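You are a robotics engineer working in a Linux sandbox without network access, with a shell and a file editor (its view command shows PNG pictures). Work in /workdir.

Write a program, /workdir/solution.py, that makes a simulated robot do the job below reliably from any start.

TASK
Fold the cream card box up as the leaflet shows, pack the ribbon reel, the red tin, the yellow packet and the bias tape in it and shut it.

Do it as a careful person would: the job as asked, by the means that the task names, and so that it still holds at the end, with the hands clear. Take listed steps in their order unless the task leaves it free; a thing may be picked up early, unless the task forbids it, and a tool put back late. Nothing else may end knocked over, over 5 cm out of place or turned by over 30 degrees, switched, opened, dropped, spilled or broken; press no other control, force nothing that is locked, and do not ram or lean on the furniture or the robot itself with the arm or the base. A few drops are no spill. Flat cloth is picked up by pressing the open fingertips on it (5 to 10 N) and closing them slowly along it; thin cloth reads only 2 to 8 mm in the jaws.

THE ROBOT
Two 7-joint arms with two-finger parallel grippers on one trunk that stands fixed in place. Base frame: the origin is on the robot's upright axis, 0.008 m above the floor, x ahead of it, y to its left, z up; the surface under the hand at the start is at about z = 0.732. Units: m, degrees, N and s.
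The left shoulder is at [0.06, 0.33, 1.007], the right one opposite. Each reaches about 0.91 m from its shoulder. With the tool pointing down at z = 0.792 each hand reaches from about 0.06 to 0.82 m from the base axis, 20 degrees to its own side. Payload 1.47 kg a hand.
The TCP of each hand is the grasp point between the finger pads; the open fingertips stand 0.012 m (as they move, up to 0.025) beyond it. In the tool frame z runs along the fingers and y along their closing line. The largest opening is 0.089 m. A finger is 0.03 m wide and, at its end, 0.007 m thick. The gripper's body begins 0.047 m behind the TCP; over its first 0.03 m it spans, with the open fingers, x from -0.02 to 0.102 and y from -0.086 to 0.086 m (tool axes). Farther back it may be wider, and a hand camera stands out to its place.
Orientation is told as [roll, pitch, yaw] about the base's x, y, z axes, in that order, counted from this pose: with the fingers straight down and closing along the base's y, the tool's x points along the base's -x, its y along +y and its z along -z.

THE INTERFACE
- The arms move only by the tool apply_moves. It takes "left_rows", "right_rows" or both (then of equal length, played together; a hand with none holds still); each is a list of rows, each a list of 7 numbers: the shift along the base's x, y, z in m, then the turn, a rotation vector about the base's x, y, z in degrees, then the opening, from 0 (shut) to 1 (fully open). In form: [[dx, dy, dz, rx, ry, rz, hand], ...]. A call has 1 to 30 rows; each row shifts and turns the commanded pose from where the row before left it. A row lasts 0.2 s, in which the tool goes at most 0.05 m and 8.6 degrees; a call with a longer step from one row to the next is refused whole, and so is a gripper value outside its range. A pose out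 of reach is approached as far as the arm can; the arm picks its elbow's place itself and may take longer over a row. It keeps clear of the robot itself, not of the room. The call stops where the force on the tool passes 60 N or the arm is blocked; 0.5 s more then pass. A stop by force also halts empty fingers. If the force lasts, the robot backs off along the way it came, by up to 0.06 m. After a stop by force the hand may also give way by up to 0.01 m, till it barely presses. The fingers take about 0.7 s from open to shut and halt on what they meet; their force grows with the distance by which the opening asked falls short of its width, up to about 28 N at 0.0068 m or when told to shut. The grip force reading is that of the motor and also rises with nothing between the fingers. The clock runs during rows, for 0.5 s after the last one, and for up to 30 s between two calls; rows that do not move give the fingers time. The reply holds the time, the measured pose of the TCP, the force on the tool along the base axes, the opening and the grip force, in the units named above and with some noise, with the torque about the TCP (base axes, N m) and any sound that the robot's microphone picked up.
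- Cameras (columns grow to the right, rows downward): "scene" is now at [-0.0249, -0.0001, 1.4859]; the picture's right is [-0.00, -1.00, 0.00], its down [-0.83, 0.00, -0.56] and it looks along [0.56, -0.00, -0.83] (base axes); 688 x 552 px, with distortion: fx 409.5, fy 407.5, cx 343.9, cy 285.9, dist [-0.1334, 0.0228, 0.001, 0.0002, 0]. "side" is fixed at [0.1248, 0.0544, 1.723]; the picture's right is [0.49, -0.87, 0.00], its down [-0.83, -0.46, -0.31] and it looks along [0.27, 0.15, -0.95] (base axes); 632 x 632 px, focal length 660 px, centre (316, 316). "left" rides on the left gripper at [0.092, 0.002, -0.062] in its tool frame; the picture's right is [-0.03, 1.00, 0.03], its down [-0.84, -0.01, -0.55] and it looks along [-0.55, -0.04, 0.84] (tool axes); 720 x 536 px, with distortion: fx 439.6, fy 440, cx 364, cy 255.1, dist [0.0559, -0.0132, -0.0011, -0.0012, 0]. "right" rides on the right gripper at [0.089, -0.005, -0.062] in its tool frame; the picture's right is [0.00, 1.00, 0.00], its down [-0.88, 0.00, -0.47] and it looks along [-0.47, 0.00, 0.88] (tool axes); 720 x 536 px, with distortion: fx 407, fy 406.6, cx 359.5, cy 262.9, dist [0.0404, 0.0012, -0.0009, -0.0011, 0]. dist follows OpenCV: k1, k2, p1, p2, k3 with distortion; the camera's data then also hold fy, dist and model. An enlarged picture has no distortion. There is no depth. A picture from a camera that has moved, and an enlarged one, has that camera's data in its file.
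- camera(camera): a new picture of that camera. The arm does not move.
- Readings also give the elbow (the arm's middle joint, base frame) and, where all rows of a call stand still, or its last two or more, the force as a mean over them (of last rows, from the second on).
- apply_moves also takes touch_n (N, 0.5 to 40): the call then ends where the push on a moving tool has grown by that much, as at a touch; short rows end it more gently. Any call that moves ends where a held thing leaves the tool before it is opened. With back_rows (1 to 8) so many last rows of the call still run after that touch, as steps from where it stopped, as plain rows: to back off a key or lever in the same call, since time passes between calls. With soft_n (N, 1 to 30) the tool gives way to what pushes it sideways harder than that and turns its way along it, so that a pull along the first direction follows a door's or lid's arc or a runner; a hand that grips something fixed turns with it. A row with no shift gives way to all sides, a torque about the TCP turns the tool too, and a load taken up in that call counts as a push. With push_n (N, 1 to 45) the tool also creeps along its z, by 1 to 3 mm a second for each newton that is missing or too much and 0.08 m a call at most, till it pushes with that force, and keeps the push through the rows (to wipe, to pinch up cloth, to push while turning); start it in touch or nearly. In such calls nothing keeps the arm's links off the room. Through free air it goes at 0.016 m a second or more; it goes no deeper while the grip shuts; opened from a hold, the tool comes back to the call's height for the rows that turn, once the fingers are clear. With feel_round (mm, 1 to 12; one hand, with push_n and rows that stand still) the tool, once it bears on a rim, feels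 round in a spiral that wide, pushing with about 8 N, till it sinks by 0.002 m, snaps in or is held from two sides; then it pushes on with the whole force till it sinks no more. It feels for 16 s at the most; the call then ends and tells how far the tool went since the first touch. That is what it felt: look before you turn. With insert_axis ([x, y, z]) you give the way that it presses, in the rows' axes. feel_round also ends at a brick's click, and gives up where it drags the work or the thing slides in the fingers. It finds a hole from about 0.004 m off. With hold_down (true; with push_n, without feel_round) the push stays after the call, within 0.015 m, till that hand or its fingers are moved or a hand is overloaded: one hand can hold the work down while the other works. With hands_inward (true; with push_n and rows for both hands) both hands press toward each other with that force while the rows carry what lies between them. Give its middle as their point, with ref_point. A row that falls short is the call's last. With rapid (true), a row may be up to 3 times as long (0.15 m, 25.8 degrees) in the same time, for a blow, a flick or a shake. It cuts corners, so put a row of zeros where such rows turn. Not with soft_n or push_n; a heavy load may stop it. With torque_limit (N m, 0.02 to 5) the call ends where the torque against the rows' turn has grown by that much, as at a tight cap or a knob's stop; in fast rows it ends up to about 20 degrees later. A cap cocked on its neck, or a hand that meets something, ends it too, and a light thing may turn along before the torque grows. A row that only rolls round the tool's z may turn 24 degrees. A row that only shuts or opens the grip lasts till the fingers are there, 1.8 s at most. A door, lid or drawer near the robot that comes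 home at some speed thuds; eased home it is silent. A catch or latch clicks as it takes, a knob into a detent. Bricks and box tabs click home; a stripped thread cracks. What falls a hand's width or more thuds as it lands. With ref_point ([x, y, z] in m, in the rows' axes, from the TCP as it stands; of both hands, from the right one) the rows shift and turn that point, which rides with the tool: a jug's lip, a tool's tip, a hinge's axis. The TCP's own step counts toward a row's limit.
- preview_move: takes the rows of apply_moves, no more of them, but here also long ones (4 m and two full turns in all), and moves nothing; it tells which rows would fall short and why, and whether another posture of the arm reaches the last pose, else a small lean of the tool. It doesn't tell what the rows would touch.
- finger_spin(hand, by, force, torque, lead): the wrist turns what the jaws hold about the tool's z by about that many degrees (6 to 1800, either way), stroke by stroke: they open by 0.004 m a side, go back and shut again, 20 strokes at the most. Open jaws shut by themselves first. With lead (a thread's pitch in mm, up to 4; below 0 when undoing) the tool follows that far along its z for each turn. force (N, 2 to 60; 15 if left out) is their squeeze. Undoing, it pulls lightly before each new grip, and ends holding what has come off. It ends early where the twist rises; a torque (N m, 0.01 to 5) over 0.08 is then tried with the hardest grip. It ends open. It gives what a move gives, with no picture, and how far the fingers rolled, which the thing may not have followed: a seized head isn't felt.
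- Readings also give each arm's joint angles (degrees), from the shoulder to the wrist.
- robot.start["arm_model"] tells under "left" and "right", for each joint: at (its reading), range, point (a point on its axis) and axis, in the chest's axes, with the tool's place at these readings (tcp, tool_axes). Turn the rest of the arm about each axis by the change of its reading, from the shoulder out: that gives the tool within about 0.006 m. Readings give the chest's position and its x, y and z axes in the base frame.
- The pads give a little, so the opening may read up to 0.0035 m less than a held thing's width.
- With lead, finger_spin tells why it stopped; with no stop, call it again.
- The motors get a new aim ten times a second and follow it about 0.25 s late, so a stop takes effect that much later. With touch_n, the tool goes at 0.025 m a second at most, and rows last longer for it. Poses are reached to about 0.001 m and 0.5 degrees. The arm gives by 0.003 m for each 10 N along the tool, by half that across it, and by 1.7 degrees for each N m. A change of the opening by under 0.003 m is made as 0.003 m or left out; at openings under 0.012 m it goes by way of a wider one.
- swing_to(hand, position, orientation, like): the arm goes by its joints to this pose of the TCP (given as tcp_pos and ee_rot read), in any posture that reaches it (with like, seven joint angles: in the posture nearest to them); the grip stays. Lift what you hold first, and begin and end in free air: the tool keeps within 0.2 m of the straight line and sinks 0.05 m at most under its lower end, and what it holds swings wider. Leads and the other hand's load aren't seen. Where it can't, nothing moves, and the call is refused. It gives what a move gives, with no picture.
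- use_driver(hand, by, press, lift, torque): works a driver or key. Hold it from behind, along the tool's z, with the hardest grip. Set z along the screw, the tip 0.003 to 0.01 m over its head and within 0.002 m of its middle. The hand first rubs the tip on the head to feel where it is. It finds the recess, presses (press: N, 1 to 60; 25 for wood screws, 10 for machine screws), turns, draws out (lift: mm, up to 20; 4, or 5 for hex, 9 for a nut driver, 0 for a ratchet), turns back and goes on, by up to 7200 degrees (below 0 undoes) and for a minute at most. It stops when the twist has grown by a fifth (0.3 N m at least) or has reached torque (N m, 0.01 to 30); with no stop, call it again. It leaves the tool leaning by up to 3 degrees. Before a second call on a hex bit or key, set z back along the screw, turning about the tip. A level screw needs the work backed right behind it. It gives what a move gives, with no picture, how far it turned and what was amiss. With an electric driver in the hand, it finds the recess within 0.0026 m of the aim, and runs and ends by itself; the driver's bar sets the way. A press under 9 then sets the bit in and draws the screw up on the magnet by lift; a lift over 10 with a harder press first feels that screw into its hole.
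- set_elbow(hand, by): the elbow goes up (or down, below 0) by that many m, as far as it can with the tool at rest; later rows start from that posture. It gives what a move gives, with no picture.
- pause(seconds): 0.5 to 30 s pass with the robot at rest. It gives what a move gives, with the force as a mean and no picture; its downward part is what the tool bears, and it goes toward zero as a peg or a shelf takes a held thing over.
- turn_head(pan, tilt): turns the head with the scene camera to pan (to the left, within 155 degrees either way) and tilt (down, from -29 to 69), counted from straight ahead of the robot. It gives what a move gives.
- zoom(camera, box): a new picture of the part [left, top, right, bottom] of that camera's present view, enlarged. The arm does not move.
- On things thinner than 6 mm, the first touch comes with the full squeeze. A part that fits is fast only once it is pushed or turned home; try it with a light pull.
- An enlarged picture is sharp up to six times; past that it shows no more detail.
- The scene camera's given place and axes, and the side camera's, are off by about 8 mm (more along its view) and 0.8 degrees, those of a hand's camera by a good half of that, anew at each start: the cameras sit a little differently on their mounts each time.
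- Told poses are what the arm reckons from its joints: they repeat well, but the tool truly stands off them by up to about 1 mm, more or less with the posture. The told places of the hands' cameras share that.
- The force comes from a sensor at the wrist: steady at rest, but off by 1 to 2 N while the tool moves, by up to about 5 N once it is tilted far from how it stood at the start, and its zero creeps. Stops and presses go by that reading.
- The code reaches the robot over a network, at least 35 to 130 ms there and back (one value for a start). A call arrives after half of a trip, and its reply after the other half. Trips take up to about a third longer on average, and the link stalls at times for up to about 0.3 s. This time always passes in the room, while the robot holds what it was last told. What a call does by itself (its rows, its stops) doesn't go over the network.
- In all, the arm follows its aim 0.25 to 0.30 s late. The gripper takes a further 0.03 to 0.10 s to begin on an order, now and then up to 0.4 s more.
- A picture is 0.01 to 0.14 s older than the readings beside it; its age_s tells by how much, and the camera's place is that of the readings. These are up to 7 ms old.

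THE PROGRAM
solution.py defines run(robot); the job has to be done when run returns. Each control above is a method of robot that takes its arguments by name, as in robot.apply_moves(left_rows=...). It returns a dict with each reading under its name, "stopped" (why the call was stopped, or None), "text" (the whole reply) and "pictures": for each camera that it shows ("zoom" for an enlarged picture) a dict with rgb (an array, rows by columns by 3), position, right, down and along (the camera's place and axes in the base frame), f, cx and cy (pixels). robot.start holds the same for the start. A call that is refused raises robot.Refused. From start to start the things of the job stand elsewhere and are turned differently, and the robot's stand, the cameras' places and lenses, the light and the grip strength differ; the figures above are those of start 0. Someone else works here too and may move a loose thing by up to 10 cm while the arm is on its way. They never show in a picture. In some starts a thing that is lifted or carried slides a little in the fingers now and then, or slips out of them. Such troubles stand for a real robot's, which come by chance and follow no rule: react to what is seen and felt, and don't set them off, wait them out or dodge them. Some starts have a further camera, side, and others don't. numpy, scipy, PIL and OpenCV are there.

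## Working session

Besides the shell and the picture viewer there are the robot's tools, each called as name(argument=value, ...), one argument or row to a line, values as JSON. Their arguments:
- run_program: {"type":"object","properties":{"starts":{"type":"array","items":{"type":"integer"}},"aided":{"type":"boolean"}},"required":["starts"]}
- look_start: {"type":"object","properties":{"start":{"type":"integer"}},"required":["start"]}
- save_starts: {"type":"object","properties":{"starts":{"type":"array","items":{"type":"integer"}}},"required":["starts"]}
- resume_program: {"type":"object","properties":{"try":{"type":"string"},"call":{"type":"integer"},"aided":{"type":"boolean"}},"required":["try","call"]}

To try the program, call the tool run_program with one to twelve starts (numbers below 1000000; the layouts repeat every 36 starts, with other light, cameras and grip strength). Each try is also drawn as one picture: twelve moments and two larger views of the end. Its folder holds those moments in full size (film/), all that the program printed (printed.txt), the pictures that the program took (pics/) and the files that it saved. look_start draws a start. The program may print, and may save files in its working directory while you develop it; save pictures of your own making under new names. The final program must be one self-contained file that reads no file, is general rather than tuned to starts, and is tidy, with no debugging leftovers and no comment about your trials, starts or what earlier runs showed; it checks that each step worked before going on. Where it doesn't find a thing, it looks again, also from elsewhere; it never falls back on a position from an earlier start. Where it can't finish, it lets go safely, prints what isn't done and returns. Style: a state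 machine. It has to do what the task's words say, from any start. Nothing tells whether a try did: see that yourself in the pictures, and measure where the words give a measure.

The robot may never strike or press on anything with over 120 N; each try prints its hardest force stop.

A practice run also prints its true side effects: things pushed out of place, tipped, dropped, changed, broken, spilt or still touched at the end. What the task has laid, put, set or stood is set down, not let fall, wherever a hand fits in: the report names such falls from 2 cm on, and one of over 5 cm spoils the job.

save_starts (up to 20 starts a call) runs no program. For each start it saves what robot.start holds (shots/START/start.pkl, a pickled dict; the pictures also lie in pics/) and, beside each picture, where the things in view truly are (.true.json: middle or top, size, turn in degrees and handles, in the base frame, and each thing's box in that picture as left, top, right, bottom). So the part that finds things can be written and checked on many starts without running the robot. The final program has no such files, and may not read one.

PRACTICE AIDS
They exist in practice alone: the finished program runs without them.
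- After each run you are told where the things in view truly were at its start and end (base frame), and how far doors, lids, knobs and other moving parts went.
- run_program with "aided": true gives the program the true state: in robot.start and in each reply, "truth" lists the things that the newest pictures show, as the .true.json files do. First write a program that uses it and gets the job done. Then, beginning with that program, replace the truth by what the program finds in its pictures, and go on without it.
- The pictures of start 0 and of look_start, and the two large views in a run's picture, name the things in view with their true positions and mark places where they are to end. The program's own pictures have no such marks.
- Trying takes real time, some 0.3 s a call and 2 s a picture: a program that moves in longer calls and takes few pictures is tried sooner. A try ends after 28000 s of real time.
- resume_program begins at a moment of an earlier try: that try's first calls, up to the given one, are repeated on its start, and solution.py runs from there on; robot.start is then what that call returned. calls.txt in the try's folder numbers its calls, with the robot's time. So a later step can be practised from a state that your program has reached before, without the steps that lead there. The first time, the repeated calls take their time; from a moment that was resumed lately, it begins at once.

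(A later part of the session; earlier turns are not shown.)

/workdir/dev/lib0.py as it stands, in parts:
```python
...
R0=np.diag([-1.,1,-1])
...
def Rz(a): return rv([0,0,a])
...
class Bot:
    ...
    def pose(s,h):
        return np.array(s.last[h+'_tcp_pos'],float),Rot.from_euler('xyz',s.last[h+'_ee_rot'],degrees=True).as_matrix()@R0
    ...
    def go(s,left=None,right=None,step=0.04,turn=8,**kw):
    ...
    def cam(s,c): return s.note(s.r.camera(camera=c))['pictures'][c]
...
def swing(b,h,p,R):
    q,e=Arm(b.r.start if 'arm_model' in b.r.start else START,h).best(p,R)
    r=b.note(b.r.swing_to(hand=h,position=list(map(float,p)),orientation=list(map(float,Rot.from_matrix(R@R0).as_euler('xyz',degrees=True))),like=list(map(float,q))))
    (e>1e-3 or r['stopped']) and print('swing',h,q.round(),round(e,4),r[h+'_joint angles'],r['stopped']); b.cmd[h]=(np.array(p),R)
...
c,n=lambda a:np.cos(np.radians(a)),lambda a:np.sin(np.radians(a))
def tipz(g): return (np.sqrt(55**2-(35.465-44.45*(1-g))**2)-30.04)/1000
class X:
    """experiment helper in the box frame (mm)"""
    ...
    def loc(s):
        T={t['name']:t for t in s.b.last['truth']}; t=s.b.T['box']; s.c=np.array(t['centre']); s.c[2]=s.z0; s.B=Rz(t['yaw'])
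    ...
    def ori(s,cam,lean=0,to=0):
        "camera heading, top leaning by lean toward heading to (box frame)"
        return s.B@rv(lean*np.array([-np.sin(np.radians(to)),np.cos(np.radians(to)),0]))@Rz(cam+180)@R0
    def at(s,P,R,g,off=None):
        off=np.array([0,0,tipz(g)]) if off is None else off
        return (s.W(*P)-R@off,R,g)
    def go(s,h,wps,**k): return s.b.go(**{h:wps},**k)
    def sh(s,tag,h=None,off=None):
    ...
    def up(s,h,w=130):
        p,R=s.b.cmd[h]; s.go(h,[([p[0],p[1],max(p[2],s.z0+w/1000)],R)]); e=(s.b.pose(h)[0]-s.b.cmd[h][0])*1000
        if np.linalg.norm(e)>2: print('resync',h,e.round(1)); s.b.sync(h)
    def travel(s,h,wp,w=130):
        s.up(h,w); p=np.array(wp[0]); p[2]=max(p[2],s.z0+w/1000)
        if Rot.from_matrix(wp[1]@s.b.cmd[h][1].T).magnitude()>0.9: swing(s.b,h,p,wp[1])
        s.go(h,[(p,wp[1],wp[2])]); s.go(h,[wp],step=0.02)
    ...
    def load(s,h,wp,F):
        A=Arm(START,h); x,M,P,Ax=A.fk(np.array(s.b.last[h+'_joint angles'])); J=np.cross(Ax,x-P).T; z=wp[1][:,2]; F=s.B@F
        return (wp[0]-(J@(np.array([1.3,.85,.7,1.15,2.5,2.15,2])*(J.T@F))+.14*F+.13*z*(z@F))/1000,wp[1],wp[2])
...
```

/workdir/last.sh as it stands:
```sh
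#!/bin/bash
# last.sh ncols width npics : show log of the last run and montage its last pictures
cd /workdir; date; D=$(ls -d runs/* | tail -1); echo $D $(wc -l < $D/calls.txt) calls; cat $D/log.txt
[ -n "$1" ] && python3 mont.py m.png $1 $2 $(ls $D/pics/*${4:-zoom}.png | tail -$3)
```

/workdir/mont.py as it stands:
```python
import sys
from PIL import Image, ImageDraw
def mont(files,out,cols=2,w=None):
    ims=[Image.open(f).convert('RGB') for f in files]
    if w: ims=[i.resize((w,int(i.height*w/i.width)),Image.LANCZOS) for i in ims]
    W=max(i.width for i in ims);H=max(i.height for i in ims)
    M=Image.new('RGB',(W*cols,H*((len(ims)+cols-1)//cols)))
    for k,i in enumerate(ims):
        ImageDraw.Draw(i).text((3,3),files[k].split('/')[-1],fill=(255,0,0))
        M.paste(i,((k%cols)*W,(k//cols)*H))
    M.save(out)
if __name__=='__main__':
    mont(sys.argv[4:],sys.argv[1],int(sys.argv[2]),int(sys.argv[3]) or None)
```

```bash
cd /workdir && ./last.sh 3 420 7 | cut -c1-150
```

```text
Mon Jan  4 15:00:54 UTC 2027
runs/044_start58 254 calls
hold [ 0.6 -66.6 65.4] F[-1.44 0.23 19.33] Sr=89 Sl=89 EBr=91 EBl=91 T=84 I=95 Wr=92 Wl=90 Fl=44 box [1. 0. 1.] -7 0
30 [ -0.3 241.1 150.8] F[0.53 0.57 0.2 ] F=90 L=15 Fl=68 box [ 1. -1. 3.] -7 1
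85 [ -0.3 42.5 213.5] F[ 0.5 -0.79 2.46] F=90 L=21 Fl=65 box [ 1. -1. 1.] -7 0
lean [ 0. -16.8 185.4] F[-0.46 0.12 1.93] B=90 L=38 Fl=45
slid [ -0. -1. 160.1] F[-0.1 -0.01 2. ] EFl=90 L=38
38 [ -0.4 16.9 108.1] F[0.45 0.25 1.12] L=50 Fl=44
hold [ 0.4 -67.3 65.6] F[-0.73 -0.41 1.04] box [ 1. -2. 1.] -7 0
alone [ -0.3 16.7 108.1] F[-0.01 -0.71 1.4 ] L=49 box [ 0. -4. 1.] -7 0
straddle [-0.4 91.1 44.3] F[-0.35 -0.67 1.6 ] L=67 box [ 1. -8. 1.] -7 0
tuck [ -0.5 -96.4 57.5] F[ 0.95 -3.81 -0.74] EBr=89 EBl=89 B=85 L=70 Fl=69 box [1. 4. 1.] -7 0
tuck [ -1.1 -81.1 57. ] F[ 0.34 -3.56 -1.07] L=69 Fl=92 box [2. 5. 1.] -7 0
left [ 1.8 93. 47. ] F[-0.99 2.77 7.25]
lower [ 1.5 92.7 45.9] F[-0.34 1.53 4.87] B=88 L=72 Fl=100
lower [ 1.3 91.9 46.1] F[0.1 1.4 3.49] B=89 L=76 Fl=101
lower [ 1.2 92.2 45.2] F[-0.15 1.52 3.85] L=80 Fl=96 box [2. 7. 1.] -7 0
away [ 0.1 91.2 44. ] F[-0.55 -0.47 1.5 ] B=87 L=86 Fl=92 box [ 1. -9. 1.] -7 0
free
down [ -0.6 -72.9 66.5] F[ 0.29 -0.08 -0.21] L=89 Fl=90 box [-0. -8. 1.] -7 0
down [ -0.9 -74. 56.7] F[-0.83 -0.13 6.47] L=92 Fl=87
free box [ 0. -9. 1.] -7 0
later
```

View /workdir/m.png

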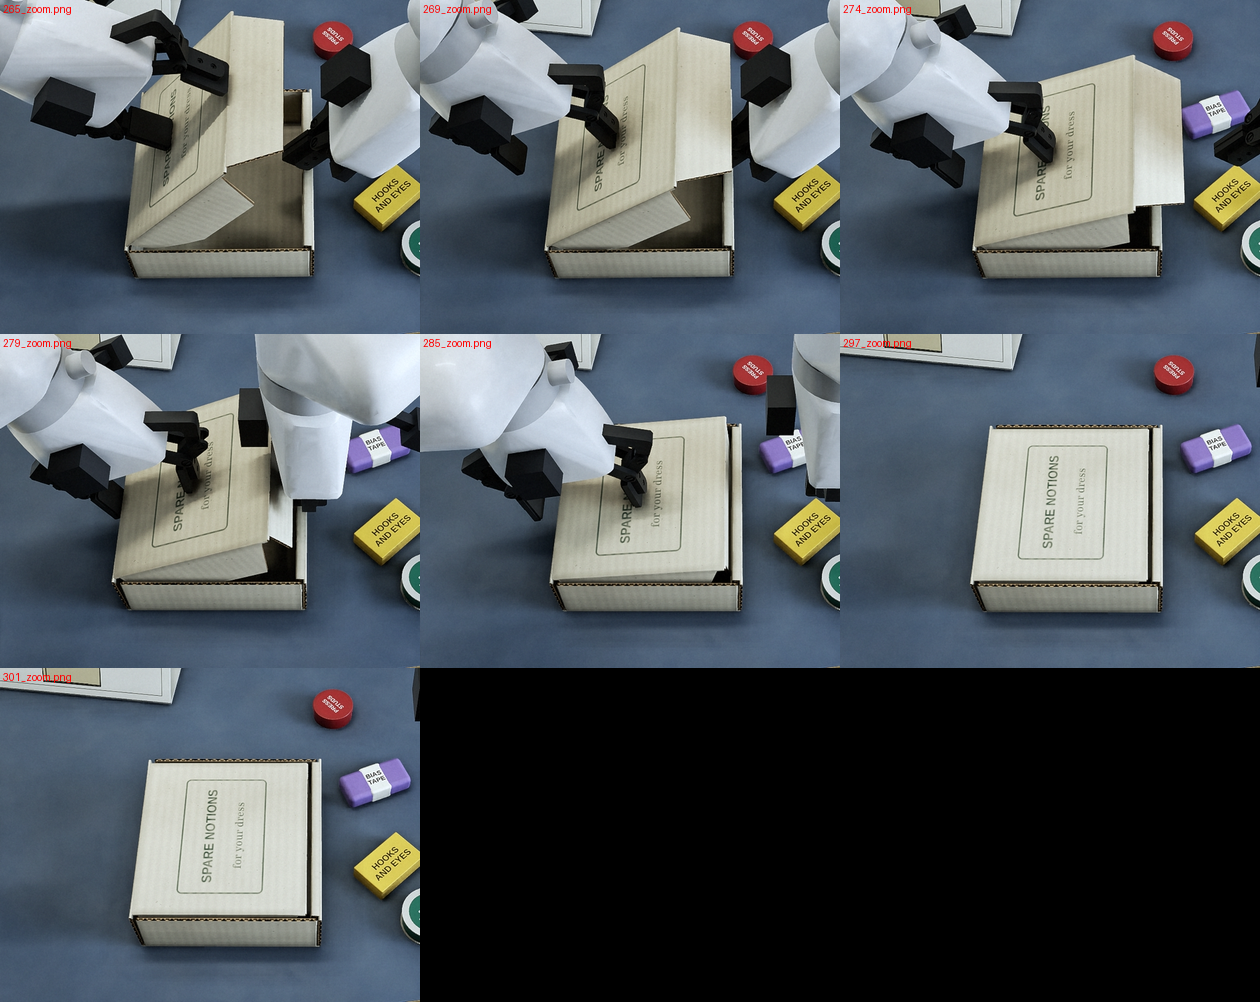

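```bash
cd /workdir
cat dev/top.py | head -60; cat dev/geo.py | head -40; ls shots/0 shots/0/pics; python3 -c "
import json;d=json.load(open('shots/0/pics/'+[f for f in __import__('os').listdir('shots/0/pics') if 'scene.true' in f][0]));print(json.dumps(d)[:900])"
```

```text
import sys; sys.path.insert(0,'dev')
from lib0 import *
import json
T=[]
for s in range(36):
    d=pickle.load(open(f'shots/{s}/start.pkl','rb')); z=json.load(open(f'shots/{s}/pics/000_scene.true.json'))['things']; z=[t for t in z if t['name']=='cream card box'][0]['foot_top_z'][0]
    k=230
    Y,X=np.meshgrid(np.arange(0.8,-0.6,-1/k),np.arange(1.1,0.1,-1/k))
    m=proj(d['pictures']['scene'],np.dstack([X,Y,X*0+z])).astype(np.float32)
    im=cv2.remap(d['pictures']['scene']['rgb'],m[...,0],m[...,1],cv2.INTER_AREA)[...,::-1].copy()
    px=lambda x,y:(int((0.8-y)*k),int((1.1-x)*k))
    for y in(.33,-.33): cv2.circle(im,px(.06,y),int(.70*k),(0,255,0),1)
    cv2.drawMarker(im,px(.43,.08),(0,0,255),0,8); cv2.putText(im,str(s),(2,20),0,.7,(0,0,255),2)
    T.append(im)
cv2.imwrite('m.png',np.vstack([np.hstack(T[i:i+6]) for i in range(0,36,6)]))
import json,glob,numpy as np
np.set_printoptions(precision=1,suppress=True)
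A={}
for s in range(40):
    T={}
    for f in glob.glob(f'shots/{s}/pics/*.true.json'):
        for t in json.load(open(f))['things']: T[t['name']]=t
    b=T['cream card box']; c=np.array(b['centre']); a=np.radians(b['yaw']); R=np.array([[np.cos(a),np.sin(a),0],[-np.sin(a),np.cos(a),0],[0,0,1]])
    for n,t in T.items():
        if 'pivot' in t:
            A.setdefault(n,[]).append(np.r_[R@(t['pivot']-c),R@(t['centre']-c),R@(np.array(t['handles'][0])-c) if 'handles' in t else [0,0,0]]*1000)
for n,v in A.items(): print(n[15:].ljust(18),len(v),np.mean(v,0))
shots/0:
pics
start.pkl

shots/0/pics:
000_left.json
000_left.png
000_left.true.json
000_right.json
000_right.png
000_right.true.json
000_scene.json
000_scene.png
000_scene.true.json
000_side.json
000_side.png
000_side.true.json
{"time_s": 0.0, "things": [{"name": "cream card box", "centre": [0.425, 0.212, 0.734], "size": [0.173, 0.163, 0.003], "yaw": 13.0, "tilt": 0, "foot_top_z": [0.732, 0.735], "box": [208, 265, 291, 347]}, {"name": "ribbon reel", "centre": [0.315, 0.028, 0.741], "size": [0.046, 0.046, 0.018], "yaw": 18.0, "tilt": 0, "foot_top_z": [0.732, 0.751], "box": [319, 338, 343, 363]}, {"name": "cream card box inside", "top": [0.425, 0.214, 0.735], "size": [0.146, 0.126], "yaw": 13.0}, {"name": "red tin", "centre": [0.535, -0.102, 0.741], "size": [0.048, 0.048, 0.017], "yaw": 76.0, "tilt": 0, "foot_top_z": [0.732, 0.749], "box": [380, 252, 401, 273]}, {"name": "yellow packet", "centre": [0.322, -0.1, 0.741], "size": [0.061, 0.039, 0.018], "yaw": 95.0, "tilt": 0, "foot_top_z": [0.732, 0.75], "box": [378, 336, 412, 360]}, {"name": "bias tape", "centre": [0.414, -0.05, 0.741], "size": [0.065, 0.032, 0.017
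```

```bash
cd /workdir && python3 dev/top.py && python3 - <<'E'
import json
for s in range(36):
    t=[t for t in json.load(open(f'/workdir/shots/{s}/pics/000_scene.true.json'))['things'] if t['name']=='cream card box'][0]
    print(s,t['centre'][:2],t['yaw'],end=' | ')
E
```

```text
0 [0.425, 0.212] 13.0 | 1 [0.367, 0.105] -10.0 | 2 [0.477, 0.15] -21.0 | 3 [0.369, 0.229] -16.0 | 4 [0.502, -0.019] 2.0 | 5 [0.464, 0.263] -12.0 | 6 [0.394, 0.188] -4.0 | 7 [0.411, 0.047] -9.0 | 8 [0.396, 0.174] 20.0 | 9 [0.403, 0.151] 9.0 | 10 [0.545, 0.136] 18.0 | 11 [0.48, 0.096] 33.0 | 12 [0.416, 0.115] -1.0 | 13 [0.578, 0.169] 0.0 | 14 [0.379, 0.04] -4.0 | 15 [0.582, 0.198] -53.0 | 16 [0.6, 0.146] -1.0 | 17 [0.554, 0.186] -35.0 | 18 [0.6, 0.151] -55.0 | 19 [0.439, 0.161] 6.0 | 20 [0.55, 0.173] -7.0 | 21 [0.576, 0.167] 8.0 | 22 [0.445, 0.124] -7.0 | 23 [0.485, 0.16] -13.0 | 24 [0.599, 0.17] 14.0 | 25 [0.482, 0.165] 35.0 | 26 [0.54, 0.165] -4.0 | 27 [0.526, 0.139] -79.0 | 28 [0.602, 0.214] -11.0 | 29 [0.409, 0.264] -11.0 | 30 [0.515, 0.163] 31.0 | 31 [0.474, 0.109] 11.0 | 32 [0.481, 0.097] 9.0 | 33 [0.653, 0.178] -24.0 | 34 [0.413, 0.151] 13.0 | 35 [0.605, 0.188] -12.0 | 
```

View /workdir/m.png

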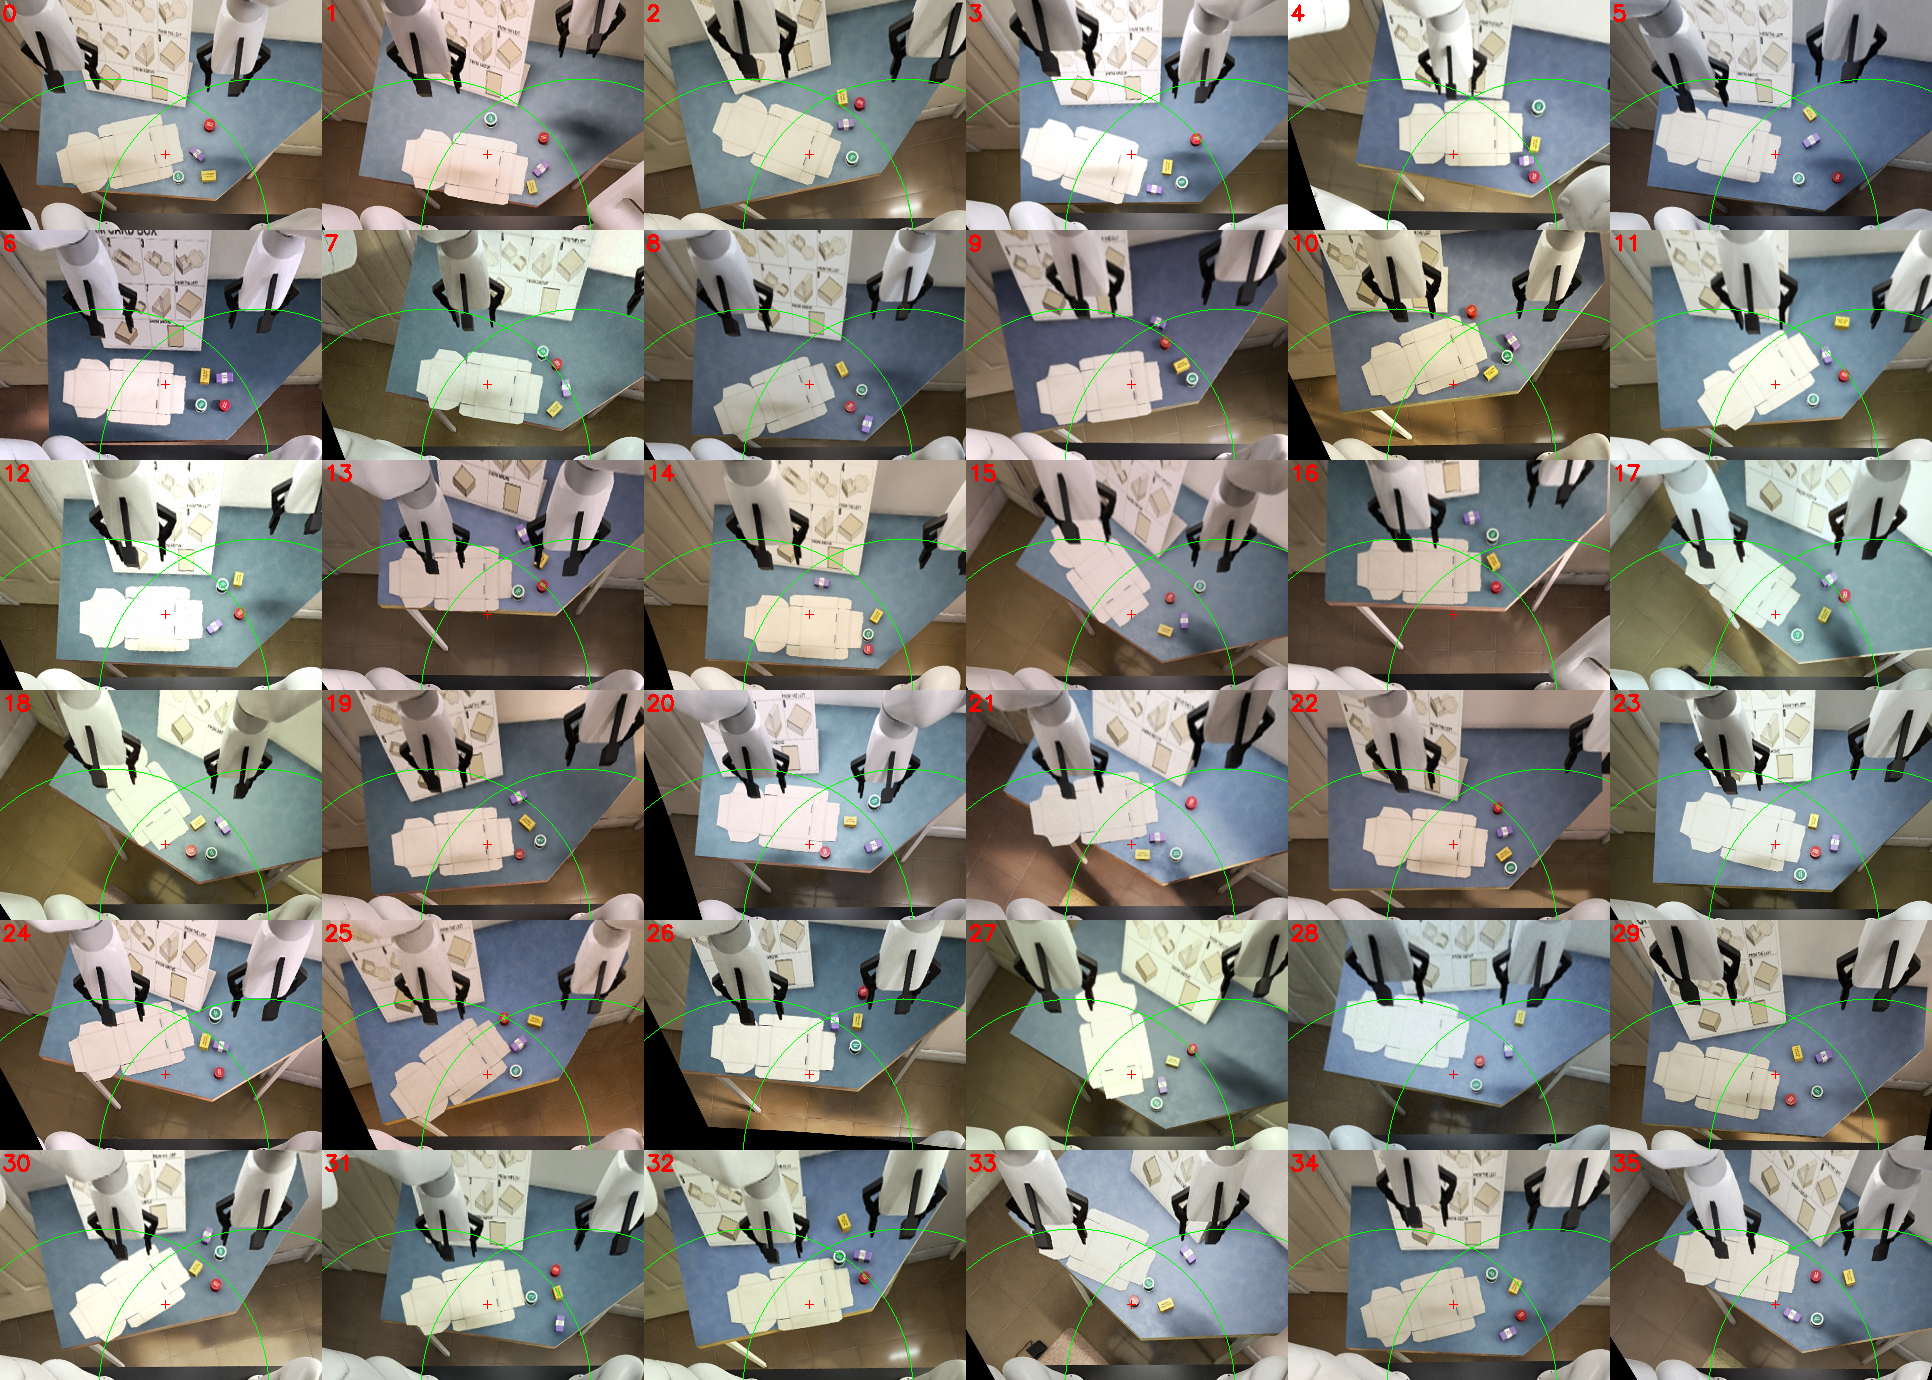

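```bash
cd /workdir && python3 - <<'E'
import json,glob,numpy as np
for s in range(36):
    T={}
    for f in glob.glob(f'shots/{s}/pics/*.true.json'):
        for t in json.load(open(f))['things']: T[t['name']]=t
    o=[]
    for n in('ribbon reel','red tin','yellow packet','bias tape'):
        if n not in T: o.append(n+'?'); continue
        c=np.array(T[n]['centre'][:2]); r=np.linalg.norm(c-[.06,-.33]); l=np.linalg.norm(c-[.06,.33])
        if r>0.68 or r<0.3: o.append('%s %.2f/%.2f'%(n[:3],r,l))
    if o: print(s,o)
    if s==4: print([ (k,v) for k,v in T.items() if 'box' not in k and k not in('ribbon reel','red tin','yellow packet','bias tape')])
E
cat > dev/e23.py <<'E'
def run(robot):
    z0=[t for t in robot.start['truth'] if t['name']=='cream card box'][0]['foot_top_z'][0]
    x=X(robot,z0); b=x.b; h='right'; R=x.ori(-90,25,-90)
    swing(b,'left',np.array([.3,.5,1.0]),R0@Rz(90)); p,_=b.pose(h); swing(b,h,np.array([.42,-.15,.92]),R); b.cam('scene'); x.loc()
    g=0.85; off=np.array([.015,0,tipz(g)])
    P=lambda u,v,z,a=0:x.at((u,v,z),x.ori(-90+a,25,-90+a),g,off)
    x.travel(h,P(0,-68,10)); x.go(h,[x.load(h,P(0,-68,3),[0,0,10]),(None,),(None,)],step=0.005); x.sh('on',h,off)
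    for u,v,a in((0,-80,0),(-20,-80,0),(0,-80,0),(0,-80,6),(0,-50,6)):
        x.go(h,[x.load(h,P(u,v,3,a),[0,0,10]),(None,),(None,)],step=0.005,turn=1.5); x.sh('to',h,off)
    x.go(h,[P(0,-50,8,6)]); x.up(h); x.sh('end')
E
cat dev/lib0.py dev/e23.py > solution.py
```

```text
4 ['red 0.26/0.64']
[]
7 ['yel 0.29/0.59']
8 ['bia 0.25/0.54']
10 ['red 0.73/0.74']
13 ['bia 0.75/0.81']
14 ['red 0.26/0.55']
16 ['rib 0.72/0.80', 'bia 0.82/0.83']
26 ['red 0.74/0.86']
30 ['bia 0.70/0.80']
31 ['bia 0.30/0.64']
32 ['yel 0.76/0.82']
34 ['bia 0.29/0.53']
```

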